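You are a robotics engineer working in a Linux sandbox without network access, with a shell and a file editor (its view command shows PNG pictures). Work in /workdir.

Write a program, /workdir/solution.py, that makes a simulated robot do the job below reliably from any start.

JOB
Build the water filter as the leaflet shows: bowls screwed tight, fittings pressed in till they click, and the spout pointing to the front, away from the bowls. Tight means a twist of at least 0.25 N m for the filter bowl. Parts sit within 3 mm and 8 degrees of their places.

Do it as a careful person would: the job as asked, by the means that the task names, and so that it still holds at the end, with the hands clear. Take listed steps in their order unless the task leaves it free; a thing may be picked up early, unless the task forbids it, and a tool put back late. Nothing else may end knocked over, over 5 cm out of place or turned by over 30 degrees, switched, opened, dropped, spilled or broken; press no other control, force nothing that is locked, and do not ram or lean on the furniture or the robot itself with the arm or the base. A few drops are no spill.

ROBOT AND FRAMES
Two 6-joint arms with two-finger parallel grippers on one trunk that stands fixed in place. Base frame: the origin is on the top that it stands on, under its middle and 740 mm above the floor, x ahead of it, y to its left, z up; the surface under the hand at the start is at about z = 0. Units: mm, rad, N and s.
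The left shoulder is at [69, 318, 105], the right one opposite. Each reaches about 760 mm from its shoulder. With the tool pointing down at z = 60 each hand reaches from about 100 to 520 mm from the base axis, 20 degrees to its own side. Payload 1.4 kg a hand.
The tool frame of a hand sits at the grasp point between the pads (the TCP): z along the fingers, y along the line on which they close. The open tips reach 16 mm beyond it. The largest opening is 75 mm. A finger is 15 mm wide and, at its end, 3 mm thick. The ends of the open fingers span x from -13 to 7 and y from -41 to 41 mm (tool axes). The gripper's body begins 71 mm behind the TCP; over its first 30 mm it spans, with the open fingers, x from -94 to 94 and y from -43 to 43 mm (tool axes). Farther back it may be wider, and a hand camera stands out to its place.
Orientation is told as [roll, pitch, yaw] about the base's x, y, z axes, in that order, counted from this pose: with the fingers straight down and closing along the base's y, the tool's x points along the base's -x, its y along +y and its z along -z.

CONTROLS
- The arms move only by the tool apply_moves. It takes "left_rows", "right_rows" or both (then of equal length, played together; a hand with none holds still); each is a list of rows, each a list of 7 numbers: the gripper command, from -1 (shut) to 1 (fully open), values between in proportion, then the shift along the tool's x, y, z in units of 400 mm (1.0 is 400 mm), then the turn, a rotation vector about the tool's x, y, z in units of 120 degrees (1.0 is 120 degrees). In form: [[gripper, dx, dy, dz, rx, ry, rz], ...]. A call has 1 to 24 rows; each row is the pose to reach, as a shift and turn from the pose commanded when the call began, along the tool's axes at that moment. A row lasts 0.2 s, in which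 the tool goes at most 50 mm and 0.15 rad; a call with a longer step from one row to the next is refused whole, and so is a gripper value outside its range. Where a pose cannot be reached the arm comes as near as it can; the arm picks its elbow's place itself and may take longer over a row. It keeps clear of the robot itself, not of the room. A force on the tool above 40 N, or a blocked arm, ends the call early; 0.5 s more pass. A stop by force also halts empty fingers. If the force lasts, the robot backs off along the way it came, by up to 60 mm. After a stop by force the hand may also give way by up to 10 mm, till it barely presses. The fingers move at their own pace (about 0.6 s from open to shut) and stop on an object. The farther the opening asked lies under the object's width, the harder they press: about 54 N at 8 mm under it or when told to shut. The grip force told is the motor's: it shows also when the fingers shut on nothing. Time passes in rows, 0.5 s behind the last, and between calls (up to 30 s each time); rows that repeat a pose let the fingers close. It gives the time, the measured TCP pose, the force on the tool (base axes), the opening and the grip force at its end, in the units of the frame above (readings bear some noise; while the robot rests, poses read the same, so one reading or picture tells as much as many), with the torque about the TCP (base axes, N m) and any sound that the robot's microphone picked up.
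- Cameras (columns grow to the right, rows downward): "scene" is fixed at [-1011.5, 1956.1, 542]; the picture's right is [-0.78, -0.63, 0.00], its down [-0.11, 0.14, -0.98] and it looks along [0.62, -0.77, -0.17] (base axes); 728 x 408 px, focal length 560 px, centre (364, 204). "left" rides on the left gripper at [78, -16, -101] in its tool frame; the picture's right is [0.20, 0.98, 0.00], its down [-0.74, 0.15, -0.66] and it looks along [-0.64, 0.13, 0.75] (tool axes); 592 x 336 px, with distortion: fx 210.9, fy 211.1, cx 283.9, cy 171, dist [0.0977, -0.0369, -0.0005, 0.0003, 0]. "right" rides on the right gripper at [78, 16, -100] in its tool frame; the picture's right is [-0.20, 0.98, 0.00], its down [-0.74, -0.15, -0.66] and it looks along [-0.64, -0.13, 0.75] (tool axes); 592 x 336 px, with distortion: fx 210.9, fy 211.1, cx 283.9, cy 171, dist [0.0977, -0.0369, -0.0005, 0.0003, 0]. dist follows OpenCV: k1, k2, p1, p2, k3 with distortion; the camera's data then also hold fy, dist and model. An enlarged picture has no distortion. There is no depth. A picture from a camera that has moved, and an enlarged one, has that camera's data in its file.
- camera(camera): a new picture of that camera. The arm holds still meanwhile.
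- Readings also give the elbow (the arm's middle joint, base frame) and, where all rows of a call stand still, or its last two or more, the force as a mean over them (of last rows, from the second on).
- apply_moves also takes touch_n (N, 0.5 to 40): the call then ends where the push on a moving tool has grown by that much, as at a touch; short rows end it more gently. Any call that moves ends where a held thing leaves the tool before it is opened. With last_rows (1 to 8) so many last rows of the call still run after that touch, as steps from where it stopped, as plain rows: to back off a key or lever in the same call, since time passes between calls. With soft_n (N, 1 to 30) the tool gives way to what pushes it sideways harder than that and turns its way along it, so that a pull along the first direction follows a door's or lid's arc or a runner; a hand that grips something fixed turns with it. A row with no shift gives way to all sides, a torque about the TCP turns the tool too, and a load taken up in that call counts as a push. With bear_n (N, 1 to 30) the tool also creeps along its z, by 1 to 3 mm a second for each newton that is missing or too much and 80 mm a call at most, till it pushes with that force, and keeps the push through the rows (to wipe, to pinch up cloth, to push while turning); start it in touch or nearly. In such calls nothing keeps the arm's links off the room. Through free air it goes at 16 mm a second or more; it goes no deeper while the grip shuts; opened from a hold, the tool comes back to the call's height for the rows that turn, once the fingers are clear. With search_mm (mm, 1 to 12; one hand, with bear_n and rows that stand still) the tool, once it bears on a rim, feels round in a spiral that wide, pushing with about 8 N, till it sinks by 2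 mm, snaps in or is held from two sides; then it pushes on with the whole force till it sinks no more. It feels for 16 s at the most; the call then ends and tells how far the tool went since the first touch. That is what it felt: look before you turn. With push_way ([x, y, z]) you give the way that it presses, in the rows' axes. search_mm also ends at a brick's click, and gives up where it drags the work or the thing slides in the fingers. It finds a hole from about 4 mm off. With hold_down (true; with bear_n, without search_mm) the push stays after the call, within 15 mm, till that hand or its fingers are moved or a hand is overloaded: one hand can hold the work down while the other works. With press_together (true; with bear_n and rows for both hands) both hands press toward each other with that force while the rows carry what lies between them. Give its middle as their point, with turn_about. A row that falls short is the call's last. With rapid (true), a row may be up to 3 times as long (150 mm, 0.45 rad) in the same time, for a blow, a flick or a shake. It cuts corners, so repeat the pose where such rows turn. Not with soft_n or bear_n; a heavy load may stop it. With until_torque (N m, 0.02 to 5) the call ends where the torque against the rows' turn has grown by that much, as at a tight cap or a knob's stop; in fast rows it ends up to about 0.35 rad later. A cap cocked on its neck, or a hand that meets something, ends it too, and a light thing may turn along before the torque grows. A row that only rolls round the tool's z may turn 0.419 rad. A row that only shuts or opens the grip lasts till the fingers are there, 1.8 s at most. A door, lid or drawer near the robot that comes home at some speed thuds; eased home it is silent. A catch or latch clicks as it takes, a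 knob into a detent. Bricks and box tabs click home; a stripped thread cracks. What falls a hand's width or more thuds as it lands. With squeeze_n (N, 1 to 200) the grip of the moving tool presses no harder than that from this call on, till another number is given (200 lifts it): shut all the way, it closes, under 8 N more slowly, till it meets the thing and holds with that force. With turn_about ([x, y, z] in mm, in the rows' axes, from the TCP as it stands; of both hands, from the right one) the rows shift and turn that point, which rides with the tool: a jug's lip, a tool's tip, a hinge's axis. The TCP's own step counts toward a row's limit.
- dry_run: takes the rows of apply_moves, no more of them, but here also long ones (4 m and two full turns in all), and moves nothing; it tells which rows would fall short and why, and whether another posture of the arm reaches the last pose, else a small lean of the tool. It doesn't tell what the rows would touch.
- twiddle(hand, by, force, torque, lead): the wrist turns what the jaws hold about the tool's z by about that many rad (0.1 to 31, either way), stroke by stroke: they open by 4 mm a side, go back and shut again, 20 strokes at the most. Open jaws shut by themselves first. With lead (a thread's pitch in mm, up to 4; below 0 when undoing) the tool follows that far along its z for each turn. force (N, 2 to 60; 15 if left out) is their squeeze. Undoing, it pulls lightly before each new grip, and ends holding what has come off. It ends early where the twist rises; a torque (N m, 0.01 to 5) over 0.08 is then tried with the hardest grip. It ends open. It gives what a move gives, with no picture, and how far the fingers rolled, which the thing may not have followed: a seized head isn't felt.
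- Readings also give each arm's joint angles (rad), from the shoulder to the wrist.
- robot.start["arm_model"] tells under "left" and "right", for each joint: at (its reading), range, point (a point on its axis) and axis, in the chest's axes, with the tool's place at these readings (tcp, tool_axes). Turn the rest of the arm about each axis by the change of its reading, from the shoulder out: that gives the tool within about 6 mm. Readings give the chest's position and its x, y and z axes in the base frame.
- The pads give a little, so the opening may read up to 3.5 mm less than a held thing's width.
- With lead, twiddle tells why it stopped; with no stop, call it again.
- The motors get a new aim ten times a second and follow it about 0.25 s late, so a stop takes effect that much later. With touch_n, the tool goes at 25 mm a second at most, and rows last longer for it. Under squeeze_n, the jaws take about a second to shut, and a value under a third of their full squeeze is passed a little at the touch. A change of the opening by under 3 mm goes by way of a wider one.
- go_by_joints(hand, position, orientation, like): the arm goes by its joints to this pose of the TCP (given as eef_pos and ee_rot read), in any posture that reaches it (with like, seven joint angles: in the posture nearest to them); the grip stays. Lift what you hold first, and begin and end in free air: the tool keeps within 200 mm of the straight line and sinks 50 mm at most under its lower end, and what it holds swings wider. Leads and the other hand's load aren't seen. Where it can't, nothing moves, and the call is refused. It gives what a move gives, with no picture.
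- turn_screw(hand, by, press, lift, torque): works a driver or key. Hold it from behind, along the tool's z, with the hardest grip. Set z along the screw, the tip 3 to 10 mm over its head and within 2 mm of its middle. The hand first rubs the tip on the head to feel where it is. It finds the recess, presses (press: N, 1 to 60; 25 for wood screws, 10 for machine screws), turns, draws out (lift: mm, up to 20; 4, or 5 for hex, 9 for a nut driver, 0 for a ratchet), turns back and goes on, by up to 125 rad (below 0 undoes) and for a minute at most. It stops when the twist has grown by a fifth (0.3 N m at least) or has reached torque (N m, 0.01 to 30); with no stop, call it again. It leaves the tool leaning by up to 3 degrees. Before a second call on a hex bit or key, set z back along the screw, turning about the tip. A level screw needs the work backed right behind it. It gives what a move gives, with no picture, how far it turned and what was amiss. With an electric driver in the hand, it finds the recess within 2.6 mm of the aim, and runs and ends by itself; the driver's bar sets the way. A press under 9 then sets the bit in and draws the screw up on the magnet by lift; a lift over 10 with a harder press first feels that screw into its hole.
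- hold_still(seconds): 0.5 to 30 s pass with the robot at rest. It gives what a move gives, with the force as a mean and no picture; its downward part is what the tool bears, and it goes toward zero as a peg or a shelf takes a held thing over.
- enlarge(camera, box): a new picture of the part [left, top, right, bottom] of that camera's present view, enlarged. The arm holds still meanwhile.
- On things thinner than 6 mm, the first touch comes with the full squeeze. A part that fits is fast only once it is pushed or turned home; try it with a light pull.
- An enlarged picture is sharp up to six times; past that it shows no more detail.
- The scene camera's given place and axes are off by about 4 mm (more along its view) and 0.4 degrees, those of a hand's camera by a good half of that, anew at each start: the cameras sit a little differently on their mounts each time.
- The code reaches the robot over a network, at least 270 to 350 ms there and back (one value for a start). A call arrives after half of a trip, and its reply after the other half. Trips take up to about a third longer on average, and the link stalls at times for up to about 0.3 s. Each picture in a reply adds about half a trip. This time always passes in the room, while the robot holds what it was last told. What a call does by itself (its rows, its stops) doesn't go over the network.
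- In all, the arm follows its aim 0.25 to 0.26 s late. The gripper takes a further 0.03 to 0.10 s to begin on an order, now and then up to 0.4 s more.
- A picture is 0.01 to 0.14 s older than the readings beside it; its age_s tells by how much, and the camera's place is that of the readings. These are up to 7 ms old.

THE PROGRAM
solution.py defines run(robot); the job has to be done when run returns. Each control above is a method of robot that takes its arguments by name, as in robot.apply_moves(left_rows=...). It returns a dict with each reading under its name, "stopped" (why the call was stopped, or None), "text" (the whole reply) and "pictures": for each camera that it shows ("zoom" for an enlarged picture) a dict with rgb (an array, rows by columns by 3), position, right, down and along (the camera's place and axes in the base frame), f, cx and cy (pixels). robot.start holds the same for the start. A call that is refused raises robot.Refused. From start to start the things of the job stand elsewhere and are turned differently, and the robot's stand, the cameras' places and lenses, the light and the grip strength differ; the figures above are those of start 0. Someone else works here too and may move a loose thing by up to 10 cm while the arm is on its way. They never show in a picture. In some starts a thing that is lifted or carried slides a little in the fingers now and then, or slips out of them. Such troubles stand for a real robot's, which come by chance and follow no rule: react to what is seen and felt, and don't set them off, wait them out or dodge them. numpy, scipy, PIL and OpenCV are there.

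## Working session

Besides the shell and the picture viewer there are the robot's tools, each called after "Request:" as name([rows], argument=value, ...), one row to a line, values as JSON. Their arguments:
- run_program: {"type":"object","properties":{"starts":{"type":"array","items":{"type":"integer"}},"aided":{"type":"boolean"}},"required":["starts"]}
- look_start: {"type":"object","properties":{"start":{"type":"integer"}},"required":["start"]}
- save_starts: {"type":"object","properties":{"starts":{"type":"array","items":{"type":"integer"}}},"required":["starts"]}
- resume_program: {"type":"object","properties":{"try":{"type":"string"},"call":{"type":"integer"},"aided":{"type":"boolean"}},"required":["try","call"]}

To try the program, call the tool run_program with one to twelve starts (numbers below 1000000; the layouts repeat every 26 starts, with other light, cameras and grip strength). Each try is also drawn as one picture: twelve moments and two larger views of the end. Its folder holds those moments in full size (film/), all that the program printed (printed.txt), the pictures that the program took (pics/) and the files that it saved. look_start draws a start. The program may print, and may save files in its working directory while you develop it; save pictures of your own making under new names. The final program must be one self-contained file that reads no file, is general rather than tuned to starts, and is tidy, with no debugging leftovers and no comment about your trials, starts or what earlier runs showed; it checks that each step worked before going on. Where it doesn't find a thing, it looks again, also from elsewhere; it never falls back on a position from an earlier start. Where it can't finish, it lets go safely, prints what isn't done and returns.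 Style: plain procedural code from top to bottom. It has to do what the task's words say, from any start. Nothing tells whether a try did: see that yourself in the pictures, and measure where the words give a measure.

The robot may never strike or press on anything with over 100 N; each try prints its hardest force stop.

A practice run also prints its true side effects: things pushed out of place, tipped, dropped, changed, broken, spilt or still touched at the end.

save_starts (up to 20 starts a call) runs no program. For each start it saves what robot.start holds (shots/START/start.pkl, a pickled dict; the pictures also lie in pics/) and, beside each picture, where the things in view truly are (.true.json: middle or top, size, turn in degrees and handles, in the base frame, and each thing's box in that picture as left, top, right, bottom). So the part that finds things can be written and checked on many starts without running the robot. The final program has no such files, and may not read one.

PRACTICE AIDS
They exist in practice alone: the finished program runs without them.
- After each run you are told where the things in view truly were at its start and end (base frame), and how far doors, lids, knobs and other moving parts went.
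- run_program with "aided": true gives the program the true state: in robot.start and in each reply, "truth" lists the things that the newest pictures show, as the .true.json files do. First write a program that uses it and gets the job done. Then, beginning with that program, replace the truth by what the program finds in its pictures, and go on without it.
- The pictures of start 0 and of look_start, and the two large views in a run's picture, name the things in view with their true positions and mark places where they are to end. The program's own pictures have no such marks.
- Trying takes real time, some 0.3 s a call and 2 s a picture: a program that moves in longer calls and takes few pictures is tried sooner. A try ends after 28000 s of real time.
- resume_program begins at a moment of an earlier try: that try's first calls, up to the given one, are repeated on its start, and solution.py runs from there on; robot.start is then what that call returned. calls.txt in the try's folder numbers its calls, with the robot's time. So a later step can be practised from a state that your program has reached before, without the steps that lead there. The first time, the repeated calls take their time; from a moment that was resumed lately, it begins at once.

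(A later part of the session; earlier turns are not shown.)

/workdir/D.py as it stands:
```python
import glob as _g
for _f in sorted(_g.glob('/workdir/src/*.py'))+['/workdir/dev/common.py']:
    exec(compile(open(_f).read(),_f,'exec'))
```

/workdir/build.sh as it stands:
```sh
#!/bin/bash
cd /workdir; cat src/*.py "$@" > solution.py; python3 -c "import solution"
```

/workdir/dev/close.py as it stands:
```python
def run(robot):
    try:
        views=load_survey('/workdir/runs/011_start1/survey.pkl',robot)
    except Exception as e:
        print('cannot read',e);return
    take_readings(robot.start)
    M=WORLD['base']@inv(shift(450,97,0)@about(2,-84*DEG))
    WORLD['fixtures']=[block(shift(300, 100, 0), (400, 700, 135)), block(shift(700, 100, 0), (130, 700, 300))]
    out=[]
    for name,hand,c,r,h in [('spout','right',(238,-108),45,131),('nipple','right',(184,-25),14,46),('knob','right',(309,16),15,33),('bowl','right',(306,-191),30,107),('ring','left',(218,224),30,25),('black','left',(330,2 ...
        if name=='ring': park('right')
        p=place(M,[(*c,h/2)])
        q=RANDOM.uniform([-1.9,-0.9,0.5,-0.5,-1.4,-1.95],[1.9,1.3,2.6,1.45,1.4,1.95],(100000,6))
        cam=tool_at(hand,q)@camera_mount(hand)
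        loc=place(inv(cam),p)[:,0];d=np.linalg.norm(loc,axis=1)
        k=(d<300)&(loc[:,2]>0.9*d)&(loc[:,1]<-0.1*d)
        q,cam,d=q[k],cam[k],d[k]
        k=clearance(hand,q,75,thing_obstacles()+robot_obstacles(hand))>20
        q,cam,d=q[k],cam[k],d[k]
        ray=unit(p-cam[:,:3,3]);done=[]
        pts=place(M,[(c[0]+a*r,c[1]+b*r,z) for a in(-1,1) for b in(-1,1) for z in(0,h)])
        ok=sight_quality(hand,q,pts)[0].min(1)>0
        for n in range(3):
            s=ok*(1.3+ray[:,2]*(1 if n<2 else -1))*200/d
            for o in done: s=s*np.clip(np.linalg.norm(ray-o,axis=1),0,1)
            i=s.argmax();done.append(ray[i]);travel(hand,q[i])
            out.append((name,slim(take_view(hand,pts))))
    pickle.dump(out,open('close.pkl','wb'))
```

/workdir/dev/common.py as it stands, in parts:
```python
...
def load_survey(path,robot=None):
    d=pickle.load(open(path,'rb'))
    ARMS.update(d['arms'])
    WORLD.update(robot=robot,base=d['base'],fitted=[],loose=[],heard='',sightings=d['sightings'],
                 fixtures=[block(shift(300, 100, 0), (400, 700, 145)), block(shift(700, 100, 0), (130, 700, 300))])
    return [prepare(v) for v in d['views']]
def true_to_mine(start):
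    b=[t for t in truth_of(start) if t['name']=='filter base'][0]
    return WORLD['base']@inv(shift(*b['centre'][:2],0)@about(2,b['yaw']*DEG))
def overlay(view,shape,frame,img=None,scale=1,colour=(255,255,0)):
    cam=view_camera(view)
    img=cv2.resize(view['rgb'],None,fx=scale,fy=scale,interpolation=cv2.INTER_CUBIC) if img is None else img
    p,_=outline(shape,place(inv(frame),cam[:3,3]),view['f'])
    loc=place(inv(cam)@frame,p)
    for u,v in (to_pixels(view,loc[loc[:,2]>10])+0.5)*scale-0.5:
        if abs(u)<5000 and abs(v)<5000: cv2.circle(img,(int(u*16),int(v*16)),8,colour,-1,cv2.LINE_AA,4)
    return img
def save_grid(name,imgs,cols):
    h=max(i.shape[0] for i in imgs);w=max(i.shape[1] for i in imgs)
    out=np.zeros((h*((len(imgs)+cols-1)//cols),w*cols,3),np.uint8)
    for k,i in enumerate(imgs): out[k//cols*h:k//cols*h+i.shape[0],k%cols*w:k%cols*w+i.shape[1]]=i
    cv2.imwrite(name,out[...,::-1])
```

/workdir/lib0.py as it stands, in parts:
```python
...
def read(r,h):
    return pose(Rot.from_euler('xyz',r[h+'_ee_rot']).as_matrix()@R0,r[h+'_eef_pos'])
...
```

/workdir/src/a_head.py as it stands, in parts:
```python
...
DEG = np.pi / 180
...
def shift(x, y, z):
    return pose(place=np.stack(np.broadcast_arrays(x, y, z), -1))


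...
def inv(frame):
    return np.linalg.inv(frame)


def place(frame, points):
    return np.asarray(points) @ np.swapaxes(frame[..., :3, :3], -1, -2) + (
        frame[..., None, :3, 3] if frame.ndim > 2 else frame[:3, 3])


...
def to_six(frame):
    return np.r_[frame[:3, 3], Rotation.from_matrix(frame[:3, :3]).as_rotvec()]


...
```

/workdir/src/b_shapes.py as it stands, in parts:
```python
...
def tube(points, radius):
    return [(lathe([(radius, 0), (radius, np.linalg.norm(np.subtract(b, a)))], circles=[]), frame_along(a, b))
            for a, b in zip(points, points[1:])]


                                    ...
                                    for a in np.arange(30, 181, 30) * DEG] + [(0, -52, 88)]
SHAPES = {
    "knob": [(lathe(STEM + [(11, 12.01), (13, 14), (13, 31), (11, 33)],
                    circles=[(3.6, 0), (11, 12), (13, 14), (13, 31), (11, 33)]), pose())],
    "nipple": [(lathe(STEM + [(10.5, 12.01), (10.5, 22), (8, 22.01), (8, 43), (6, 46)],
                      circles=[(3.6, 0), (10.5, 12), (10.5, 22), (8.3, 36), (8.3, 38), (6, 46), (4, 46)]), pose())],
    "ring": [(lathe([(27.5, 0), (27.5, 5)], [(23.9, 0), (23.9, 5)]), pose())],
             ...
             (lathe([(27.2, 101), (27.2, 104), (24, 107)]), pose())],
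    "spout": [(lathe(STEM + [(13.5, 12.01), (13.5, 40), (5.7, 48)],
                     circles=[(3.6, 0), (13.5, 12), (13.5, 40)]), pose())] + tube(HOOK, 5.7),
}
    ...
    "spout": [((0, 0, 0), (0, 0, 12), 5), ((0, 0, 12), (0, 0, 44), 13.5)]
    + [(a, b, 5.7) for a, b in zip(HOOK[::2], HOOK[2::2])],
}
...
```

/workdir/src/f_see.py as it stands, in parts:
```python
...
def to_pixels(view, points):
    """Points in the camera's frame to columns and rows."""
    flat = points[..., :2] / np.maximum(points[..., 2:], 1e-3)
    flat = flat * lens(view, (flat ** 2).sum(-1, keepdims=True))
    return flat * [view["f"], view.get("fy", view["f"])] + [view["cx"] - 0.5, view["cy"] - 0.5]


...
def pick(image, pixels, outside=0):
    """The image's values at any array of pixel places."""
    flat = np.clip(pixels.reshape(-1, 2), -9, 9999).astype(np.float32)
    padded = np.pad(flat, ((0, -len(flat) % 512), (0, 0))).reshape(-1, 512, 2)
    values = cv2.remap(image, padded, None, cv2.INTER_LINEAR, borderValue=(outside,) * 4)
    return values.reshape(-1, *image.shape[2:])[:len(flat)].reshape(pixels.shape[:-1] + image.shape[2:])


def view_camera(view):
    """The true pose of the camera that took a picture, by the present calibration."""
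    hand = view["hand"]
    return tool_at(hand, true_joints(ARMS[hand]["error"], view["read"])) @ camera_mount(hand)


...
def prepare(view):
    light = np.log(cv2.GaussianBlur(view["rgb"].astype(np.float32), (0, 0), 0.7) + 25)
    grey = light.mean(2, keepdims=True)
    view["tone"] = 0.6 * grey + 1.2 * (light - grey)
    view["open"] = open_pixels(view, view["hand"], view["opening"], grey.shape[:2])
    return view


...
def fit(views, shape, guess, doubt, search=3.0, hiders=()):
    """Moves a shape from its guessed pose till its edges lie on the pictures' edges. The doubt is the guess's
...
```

Request:
resume_program(try="011_start1", call=79)

```text
start 1: the program crashed; ended at 213 s after 18 calls; force stops 0; side effects: none; picture: runs/012_start1/film.png
truly, at the start (base frame, mm): filter base middle [450.0, 97.0, 36.0], turned -84.0 degrees; seal ring middle [208.0, 310.0, 23.0], turned 96.0 degrees; sediment cartridge middle [425.0, 373.0, 43.0], turned 42.0 degrees; seal ring middle [218.0, 224.0, 23.0], turned 96.0 degrees; carbon cartridge middle [330.0, 285.0, 43.0], turned -50.0 degrees; seal ring middle [227.0, 139.0, 23.0], turned 96.0 degrees; ceramic cartridge middle [558.0, 303.0, 43.0], turned 84.0 degrees; filter bowl middle [306.0, -191.0, 54.0], turned 71.0 degrees; filter bowl middle [406.0, -180.0, 54.0], turned 107.0 degrees; filter bowl middle [490.0, -134.0, 54.0], turned 76.0 degrees; hose nipple middle [184.0, -25.0, 23.0], turned 154.0 degrees; blue knob middle [134.0, -100.0, 17.0], turned 115.0 degrees; red knob middle [309.0, 16.0, 17.0], turned 68.0 degrees; spout middle [238.0, -130.0, 73.0], turned 0.0 degrees; corner post middle [410.0, -260.0, 50.0], turned 90.0 degrees; glass peg middle [454.0,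 -260.0, 60.0], turned 90.0 degrees
truly, at the end (base frame, mm): filter base middle [450.0, 97.0, 36.0], turned -84.0 degrees; seal ring middle [208.0, 310.0, 23.0], turned 96.0 degrees; sediment cartridge middle [425.0, 373.0, 43.0], turned 42.0 degrees; seal ring middle [218.0, 224.0, 23.0], turned 96.0 degrees; carbon cartridge middle [330.0, 285.0, 43.0], turned -50.0 degrees; seal ring middle [227.0, 139.0, 23.0], turned 96.0 degrees; ceramic cartridge middle [558.0, 303.0, 43.0], turned 84.0 degrees; filter bowl middle [306.0, -191.0, 54.0], turned 71.0 degrees; filter bowl middle [406.0, -180.0, 54.0], turned 107.0 degrees; filter bowl middle [490.0, -134.0, 54.0], turned 76.0 degrees; hose nipple middle [184.0, -25.0, 23.0], turned 154.0 degrees; blue knob middle [134.0, -100.0, 17.0], turned 115.0 degrees; red knob middle [309.0, 16.0, 17.0], turned 68.0 degrees; spout middle [238.0, -130.0, 73.0], turned 0.0 degrees; fittings block middle [238.0, -40.0, 10.0], turned -90.0 degrees; ring board middle [218.0, 224.0, 12.0], turned -84.0 degrees
Traceback (most recent call last):
  File "solution.py", line 964, in run
    ok=sight_quality(hand,q,pts)[0].min(1)>0
       ~~~~~~~~~~~~~^^^^^^^^^^^^
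  File "solution.py", line 862, in sight_quality
    return (pick(shown, to_pixels(arm["lens"], local)) * np.clip(350 / np.linalg.norm(local, axis=-1), 0, 1) ** 2
            ~~~~^^^^^^^^^^^^^^^^^^^^^^^^^^^^^^^^^^^^^^
  File "solution.py", line 569, in pick
    values = cv2.remap(image, padded, None, cv2.INTER_LINEAR, borderValue=(outside,) * 4)
cv2.error: OpenCV(4.12.0) /io/opencv/modules/imgproc/src/imgwarp.cpp:1703: error: (-215:Assertion failed) !_map1.empty() in function 'remap'
```

```bash
cd /workdir && python3 - <<'E'
s=open('src/f_see.py').read()
s=s.replace("padded = np.pad(flat, ((0, -len(flat) % 512), (0, 0)))","padded = np.pad(flat, ((0, 512 - len(flat) % 512), (0, 0)))")
open('src/f_see.py','w').write(s)
s=open('dev/close.py').read()
s=s.replace("(d<300)&(loc[:,2]>0.9*d)&(loc[:,1]<-0.1*d)","(d<360)&(loc[:,2]>0.8*d)&(loc[:,1]<0)").replace("s=ok*","s=(ok+0.01)*").replace("'right',(306,-191)","'right',(406,-180)")
open('dev/close.py','w').write(s)
E
./build.sh dev/common.py dev/close.py
```

```text
(no output)
```

Request:
resume_program(try="011_start1", call=79)

```text
start 1: the program ran to its end; ended at 313 s after 57 calls; force stops 0; side effects: none; picture: runs/013_start1/film.png
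truly, at the start (base frame, mm): filter base middle [450.0, 97.0, 36.0], turned -84.0 degrees; seal ring middle [208.0, 310.0, 23.0], turned 96.0 degrees; sediment cartridge middle [425.0, 373.0, 43.0], turned 42.0 degrees; seal ring middle [218.0, 224.0, 23.0], turned 96.0 degrees; carbon cartridge middle [330.0, 285.0, 43.0], turned -50.0 degrees; seal ring middle [227.0, 139.0, 23.0], turned 96.0 degrees; ceramic cartridge middle [558.0, 303.0, 43.0], turned 84.0 degrees; filter bowl middle [306.0, -191.0, 54.0], turned 71.0 degrees; filter bowl middle [406.0, -180.0, 54.0], turned 107.0 degrees; filter bowl middle [490.0, -134.0, 54.0], turned 76.0 degrees; hose nipple middle [184.0, -25.0, 23.0], turned 154.0 degrees; blue knob middle [134.0, -100.0, 17.0], turned 115.0 degrees; red knob middle [309.0, 16.0, 17.0], turned 68.0 degrees; spout middle [238.0, -130.0, 73.0], turned 0.0 degrees; corner post middle [410.0, -260.0, 50.0], turned 90.0 degrees; glass peg middle [454.0, -260.0, 60.0], turned 90.0 degrees
truly, at the end (base frame, mm): filter base middle [450.0, 97.0, 36.0], turned -84.0 degrees; seal ring middle [208.0, 310.0, 23.0], turned 96.0 degrees; sediment cartridge middle [425.0, 373.0, 43.0], turned 42.0 degrees; seal ring middle [218.0, 224.0, 23.0], turned 96.0 degrees; carbon cartridge middle [330.0, 285.0, 43.0], turned -50.0 degrees; seal ring middle [227.0, 139.0, 23.0], turned 96.0 degrees; ceramic cartridge middle [558.0, 303.0, 43.0], turned 84.0 degrees; filter bowl middle [306.0, -191.0, 54.0], turned 71.0 degrees; filter bowl middle [406.0, -180.0, 54.0], turned 107.0 degrees; filter bowl middle [490.0, -134.0, 54.0], turned 76.0 degrees; hose nipple middle [184.0, -25.0, 23.0], turned 154.0 degrees; blue knob middle [134.0, -100.0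, 17.0], turned 115.0 degrees; red knob middle [309.0, 16.0, 17.0], turned 68.0 degrees; spout middle [238.0, -130.0, 73.0], turned 0.0 degrees; ring board middle [218.0, 224.0, 12.0], turned -84.0 degrees; long rail middle [267.0, -560.0, 7.0], turned -90.0 degrees
```

```bash
cd /workdir && cat > t.py <<'E'
from D import *
load_survey('runs/011_start1/survey.pkl')
M=true_to_mine(1)
out=pickle.load(open('runs/013_start1/close.pkl','rb'))
G={'spout':('spout',shift(238,-107.5,7)),'nipple':('nipple',shift(184,-25,0)),'knob':('knob',shift(309,16,0)),'bowl':('bowl',shift(406,-180,0)),'ring':('ring',shift(218,224,20)),'black':('cartridge',shift(330,285,0)),'white':('cartridge',shift(425,373,0))}
imgs=[]
for n,(kind,g) in G.items():
    vs=[prepare(v) for m,v in out if m==n]
    r=fit(vs,SHAPES[kind],M@g,(4,4,2,.005,.005,.1 if kind=='spout' else .001),4)
    print(n,to_six(inv(M@g)@r['pose']),r['score'])
    for v in vs:
        r1=fit([v],SHAPES[kind],r['pose'],(2,2,2,.005,.005,.001),2)
        print('   ',to_six(inv(r['pose'])@r1['pose'])[:3],round(r1['score'],2))
        imgs.append(overlay(v,SHAPES[kind],r1['pose']))
save_grid('tmp/m.png',imgs[:12],3);save_grid('tmp/m2.png',imgs[12:],3)
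E
python3 t.py
```

```text
spout [-2.2 -3.1  2.4 -0.  -0.  -0. ] 0.2966040607611381
    [-1.7 -0.3 -0.5] 0.36
    [ 0.6 -0.2  1. ] 0.46
    [-0.2  0.3 -0.1] 0.41
nipple [-3.6 -2.9  5.5  0.  -0.   0. ] 0.2677636762932508
    [ 0.4  0.6 -0.5] 0.45
    [-0.5 -0.8 -0. ] 0.56
    [-0.2  1.2  1.4] 0.43
knob [-2.1 -2.7  1.1 -0.   0.  -0. ] 0.36192296974671384
    [-1.6 -1.6  1.3] 0.49
    [-1.3  1.9  3.5] 0.64
    [-2.   0.4  4. ] 0.71
bowl [-1.9 -5.4 -0.3 -0.  -0.  -0. ] 0.2974122161661545
    [-2.8 -1.9 -0.6] 0.42
    [-1.5  1.2  1.9] 0.54
    [0.  1.3 2.5] 0.49
ring [-3.3  2.6  2.2  0.  -0.   0. ] 0.40595787889034735
    [-0.1 -2.2  3.8] 0.81
    [-1.3  2.1  4.3] 0.77
    [1.  2.3 7. ] 0.79
black [-2.5  4.5  2.8  0.   0.   0. ] 0.4634064661712471
    [-1.7 -2.1  1.6] 0.73
    [-0.4  0.3  1. ] 0.72
    [ 1.5 -1.2  1.7] 0.79
white [-1.8  5.6  0.9  0.   0.  -0. ] 0.32445216784550107
    [-0.4 -3.6  1.8] 0.66
    [-3.  -1.2  3.6] 0.77
    [-0.4  1.3  2.8] 0.72
```

View /workdir/tmp/m.png

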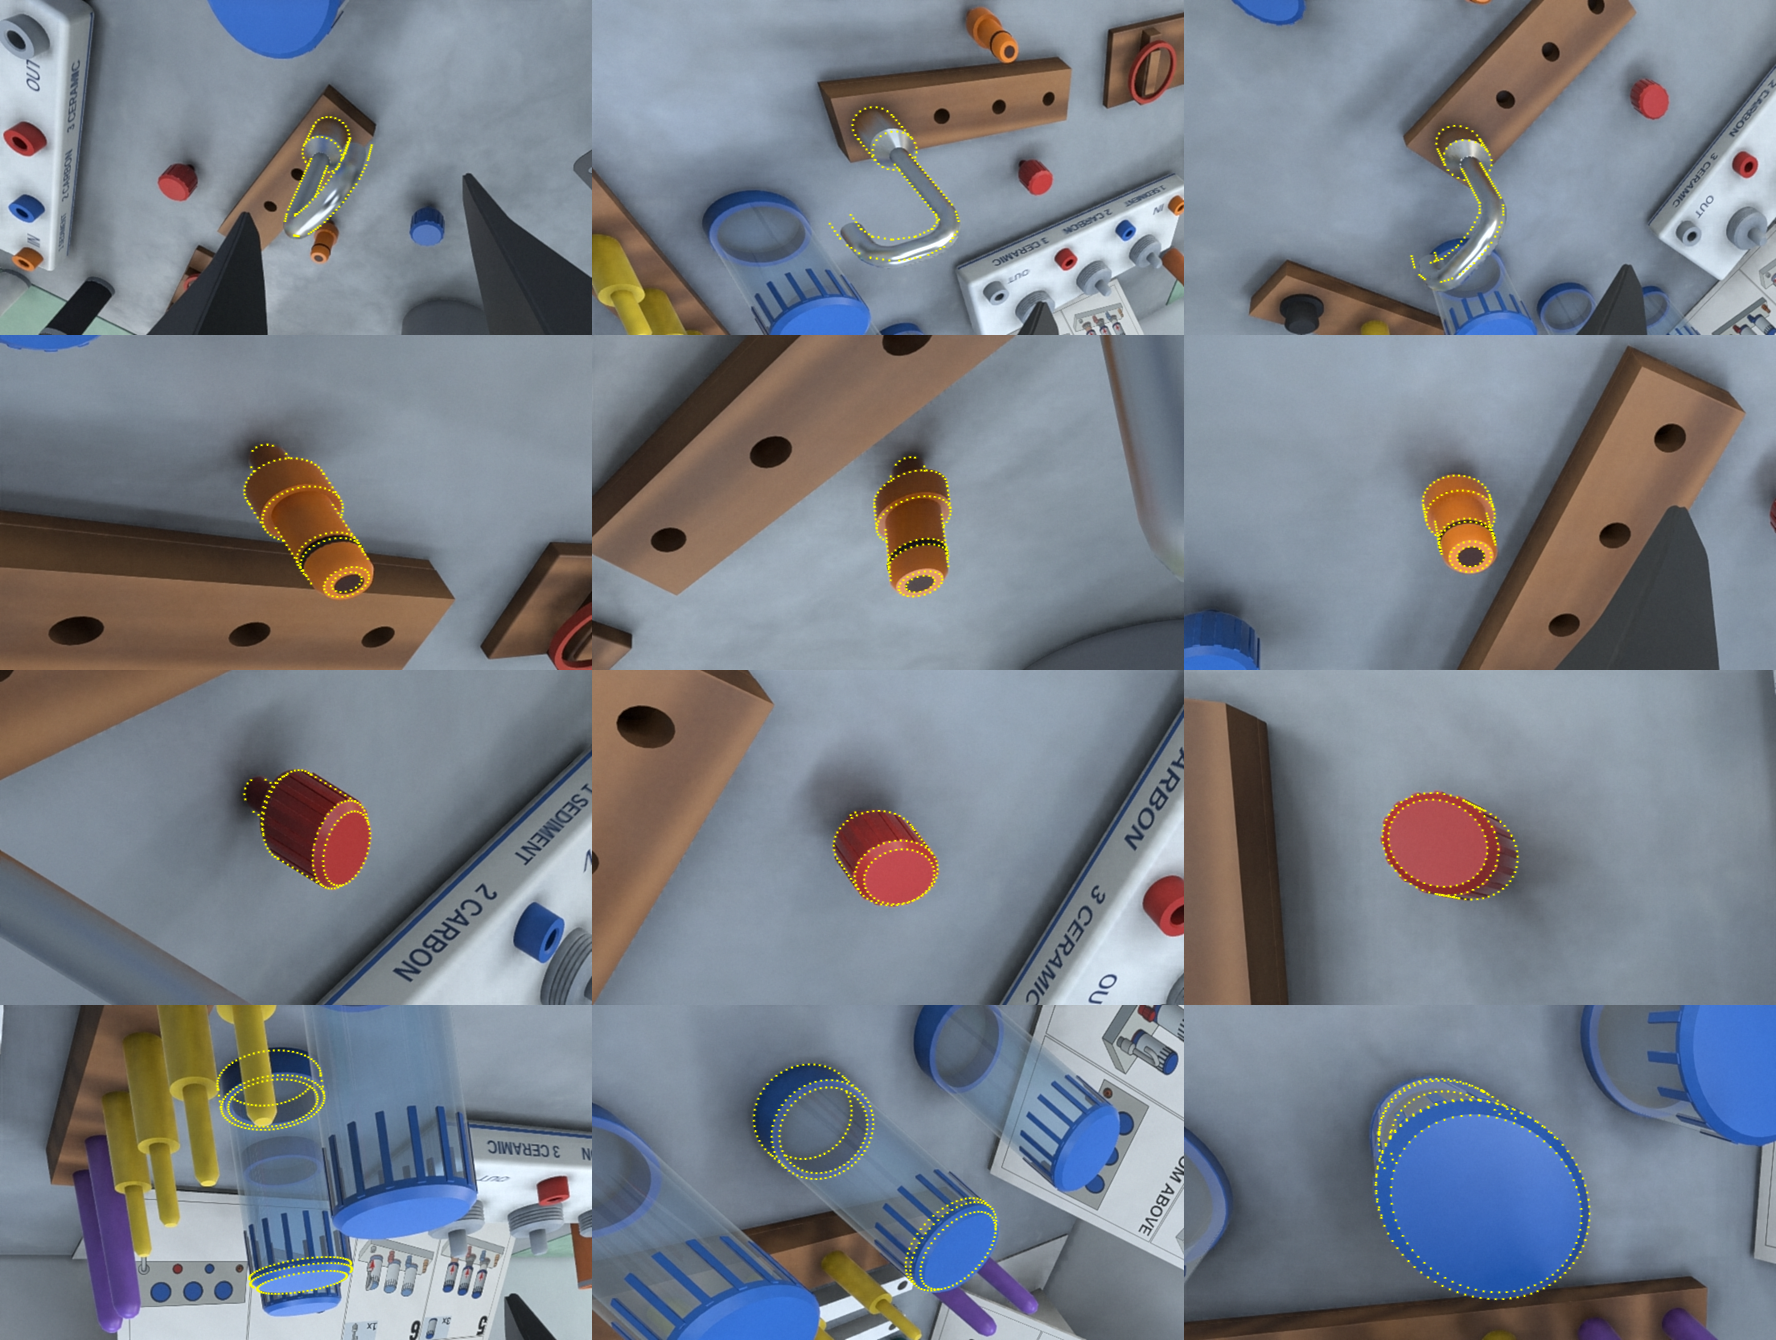

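View /workdir/tmp/m2.png

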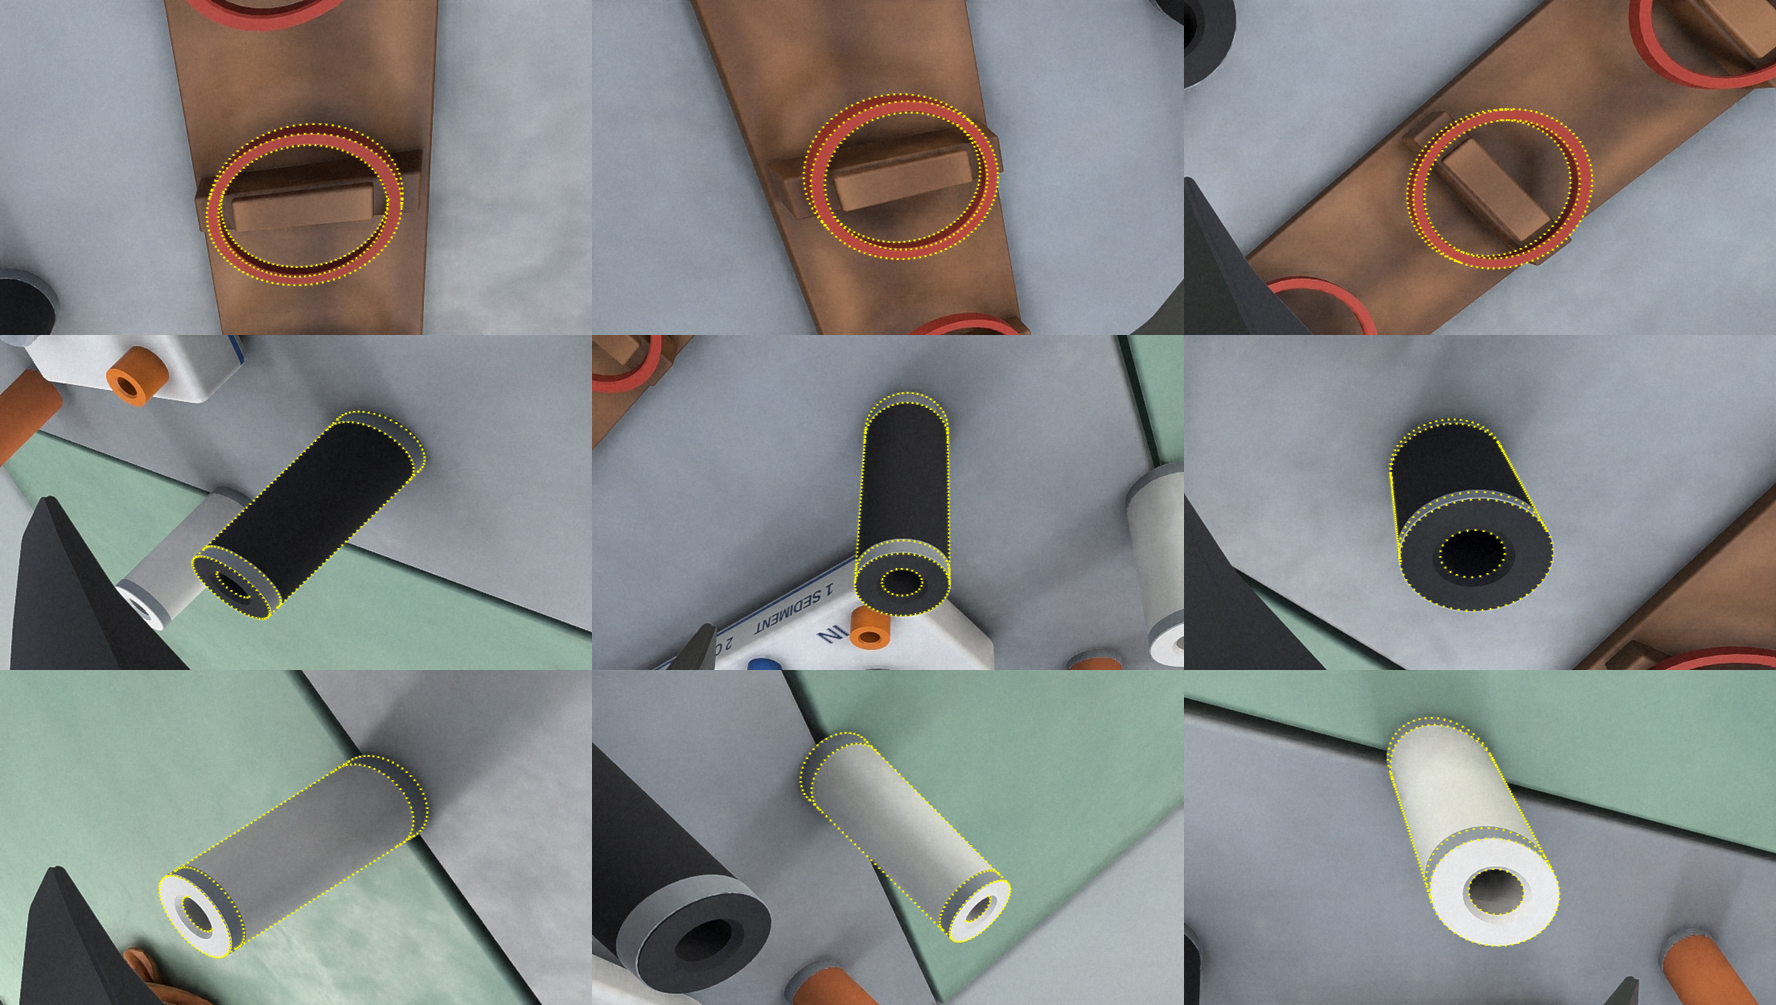

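```bash
cd /workdir && cat > t.py <<'E'
from D import *
load_survey('runs/011_start1/survey.pkl')
M=true_to_mine(1)
out=pickle.load(open('runs/013_start1/close.pkl','rb'))
imgs=[]
def rect(v,F,us,vs,s=5):
    U,V=np.meshgrid(np.arange(us[0],us[1],1/s),np.arange(vs[1],vs[0],-1/s))
    P=np.stack([0*U,U,V],-1)
    im=pick(v['rgb'],to_pixels(v,place(inv(view_camera(v))@F,P.reshape(-1,3)).reshape(P.shape))).copy()
    for u in range(int(np.ceil(us[0]/10))*10,us[1],10):
        x=int((u-us[0])*s);im[::4,x]=(255,255,0);cv2.putText(im,str(u),(x,10),0,.35,(255,255,0))
    for w in range(int(np.ceil(vs[0]/10))*10,vs[1],10):
        y=min(int((vs[1]-w)*s),len(im)-1);im[y,::4]=(255,255,0);cv2.putText(im,str(w),(0,y),0,.35,(255,255,0))
    return im
for n,v in out[:3]:
    v=prepare(v)
    r=fit([v],SHAPES['spout'][:2],M@shift(236,-110,9),(3,3,1,.005,.005,.001),3)
    print(to_six(inv(M)@r['pose']),place(inv(r['pose']),view_camera(v)[:3,3]))
    imgs.append(rect(v,r['pose'],(-75,30),(-10,150)))
save_grid('tmp/m.png',imgs,3)
E
python3 t.py
```

```text
[ 234.1 -112.3    8.8   -0.     0.     0. ] [  41.8 -146.6  268.1]
[ 235.  -111.4    8.9    0.     0.     0. ] [-206.9  -93.1  331.8]
[ 235.3 -110.1    8.9   -0.    -0.     0. ] [-114.9   61.1  364.7]
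```

View /workdir/tmp/m.png

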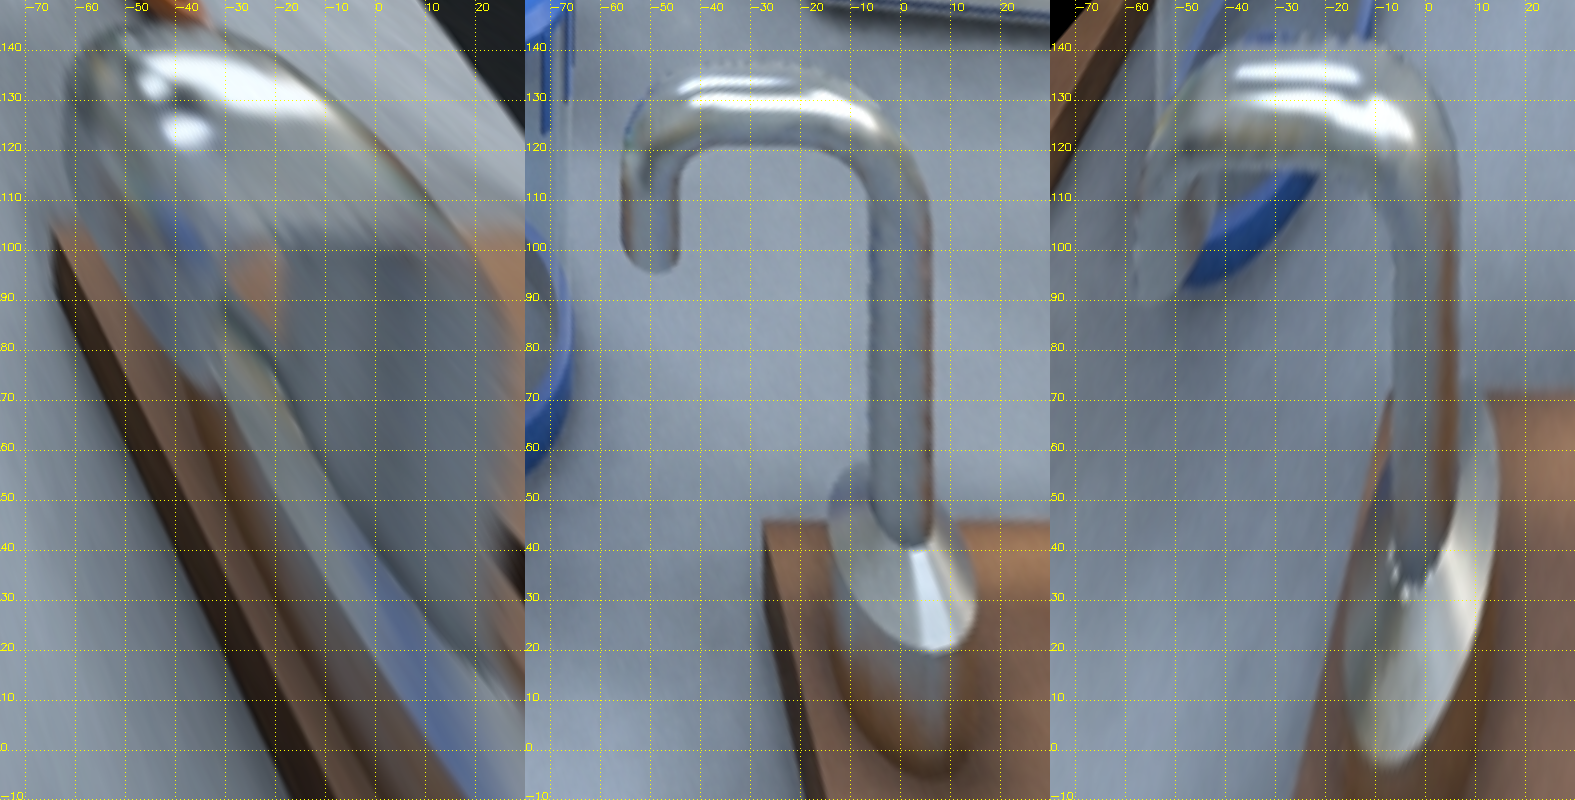

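```bash
cd /workdir && python3 - <<'E'
s=open('src/b_shapes.py').read()
a=s.index('HOOK = ');b=s.index('SHAPES = {')
s=s[:a]+'''BEND = np.arange(0, 91, 30) * DEG
HOOK = ([(0, 0, 48)] + [(0, -21 + 21 * np.cos(a), 104.5 + 21 * np.sin(a)) for a in BEND]
        + [(0, -38.5 - 13 * np.sin(a), 112.5 + 13 * np.cos(a)) for a in BEND] + [(0, -51.5, 100)])
'''+s[b:]
s=s.replace("(13.5, 40), (5.7, 48)]","(13.5, 40), (6, 48)]").replace("tube(HOOK, 5.7)","tube(HOOK, 6)").replace("[(a, b, 5.7) for a, b in zip(HOOK[::2], HOOK[2::2])]","[(HOOK[a], HOOK[b], 6) for a, b in ((0, 2), (2, 4), (4, 6), (6, 9))]")
open('src/b_shapes.py','w').write(s)
E
cat > t.py <<'E'
from D import *
k=int(sys.argv[1])
views=load_survey(f'runs/011_start{k}/survey.pkl')
xs,ys=np.arange(620,0,-2.),np.arange(660,-290,-2.)
def plane(z):
    P=np.stack(np.meshgrid(xs,ys,[z],indexing='ij'),-1)[:,:,0]
    G=0;C=0;W=0
    for v in views:
        cam=view_camera(v);loc=place(inv(cam),P);px=to_pixels(v,loc);d=np.linalg.norm(loc,axis=-1)
        w=cv2.erode(pick(v['open'],px),np.ones((3,3)))*(loc[...,2]>30)*np.clip(300/d,0,1)**2*np.clip((cam[2,3]-z)/d,0,1)**3
        t=pick(v['tone'],px)
        gx,gy=cv2.Sobel(t,-1,0,1)/8,cv2.Sobel(t,-1,1,0)/8
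        g=np.stack([(gx*gx-gy*gy).sum(2),2*(gx*gy).sum(2)],-1)
        g=g/(np.linalg.norm(g,axis=-1,keepdims=True)+0.06**2)
        G=G+g*w[...,None];C=C+pick(v['rgb'],px)*w[...,None];W=W+w
    W=W[...,None]+0.05
    return G/W,C/W
t=time.time();imgs=[]
for z in (8,25,46,85):
    G,C=plane(z)
    hsv=np.stack([np.arctan2(G[...,1],G[...,0])/DEG%360,0*G[...,0]+.6,np.clip(np.linalg.norm(G,axis=-1)*1.2,0,1)],-1).astype(np.float32)
    imgs+=[C.astype(np.uint8),(cv2.cvtColor(hsv,cv2.COLOR_HSV2RGB)*255).astype(np.uint8)]
print(time.time()-t)
save_grid('tmp/m.png',[cv2.resize(i,None,fx=1.6,fy=1.6) for i in imgs],2)
E
python3 t.py 9
```

```text
2.0347678661346436
```

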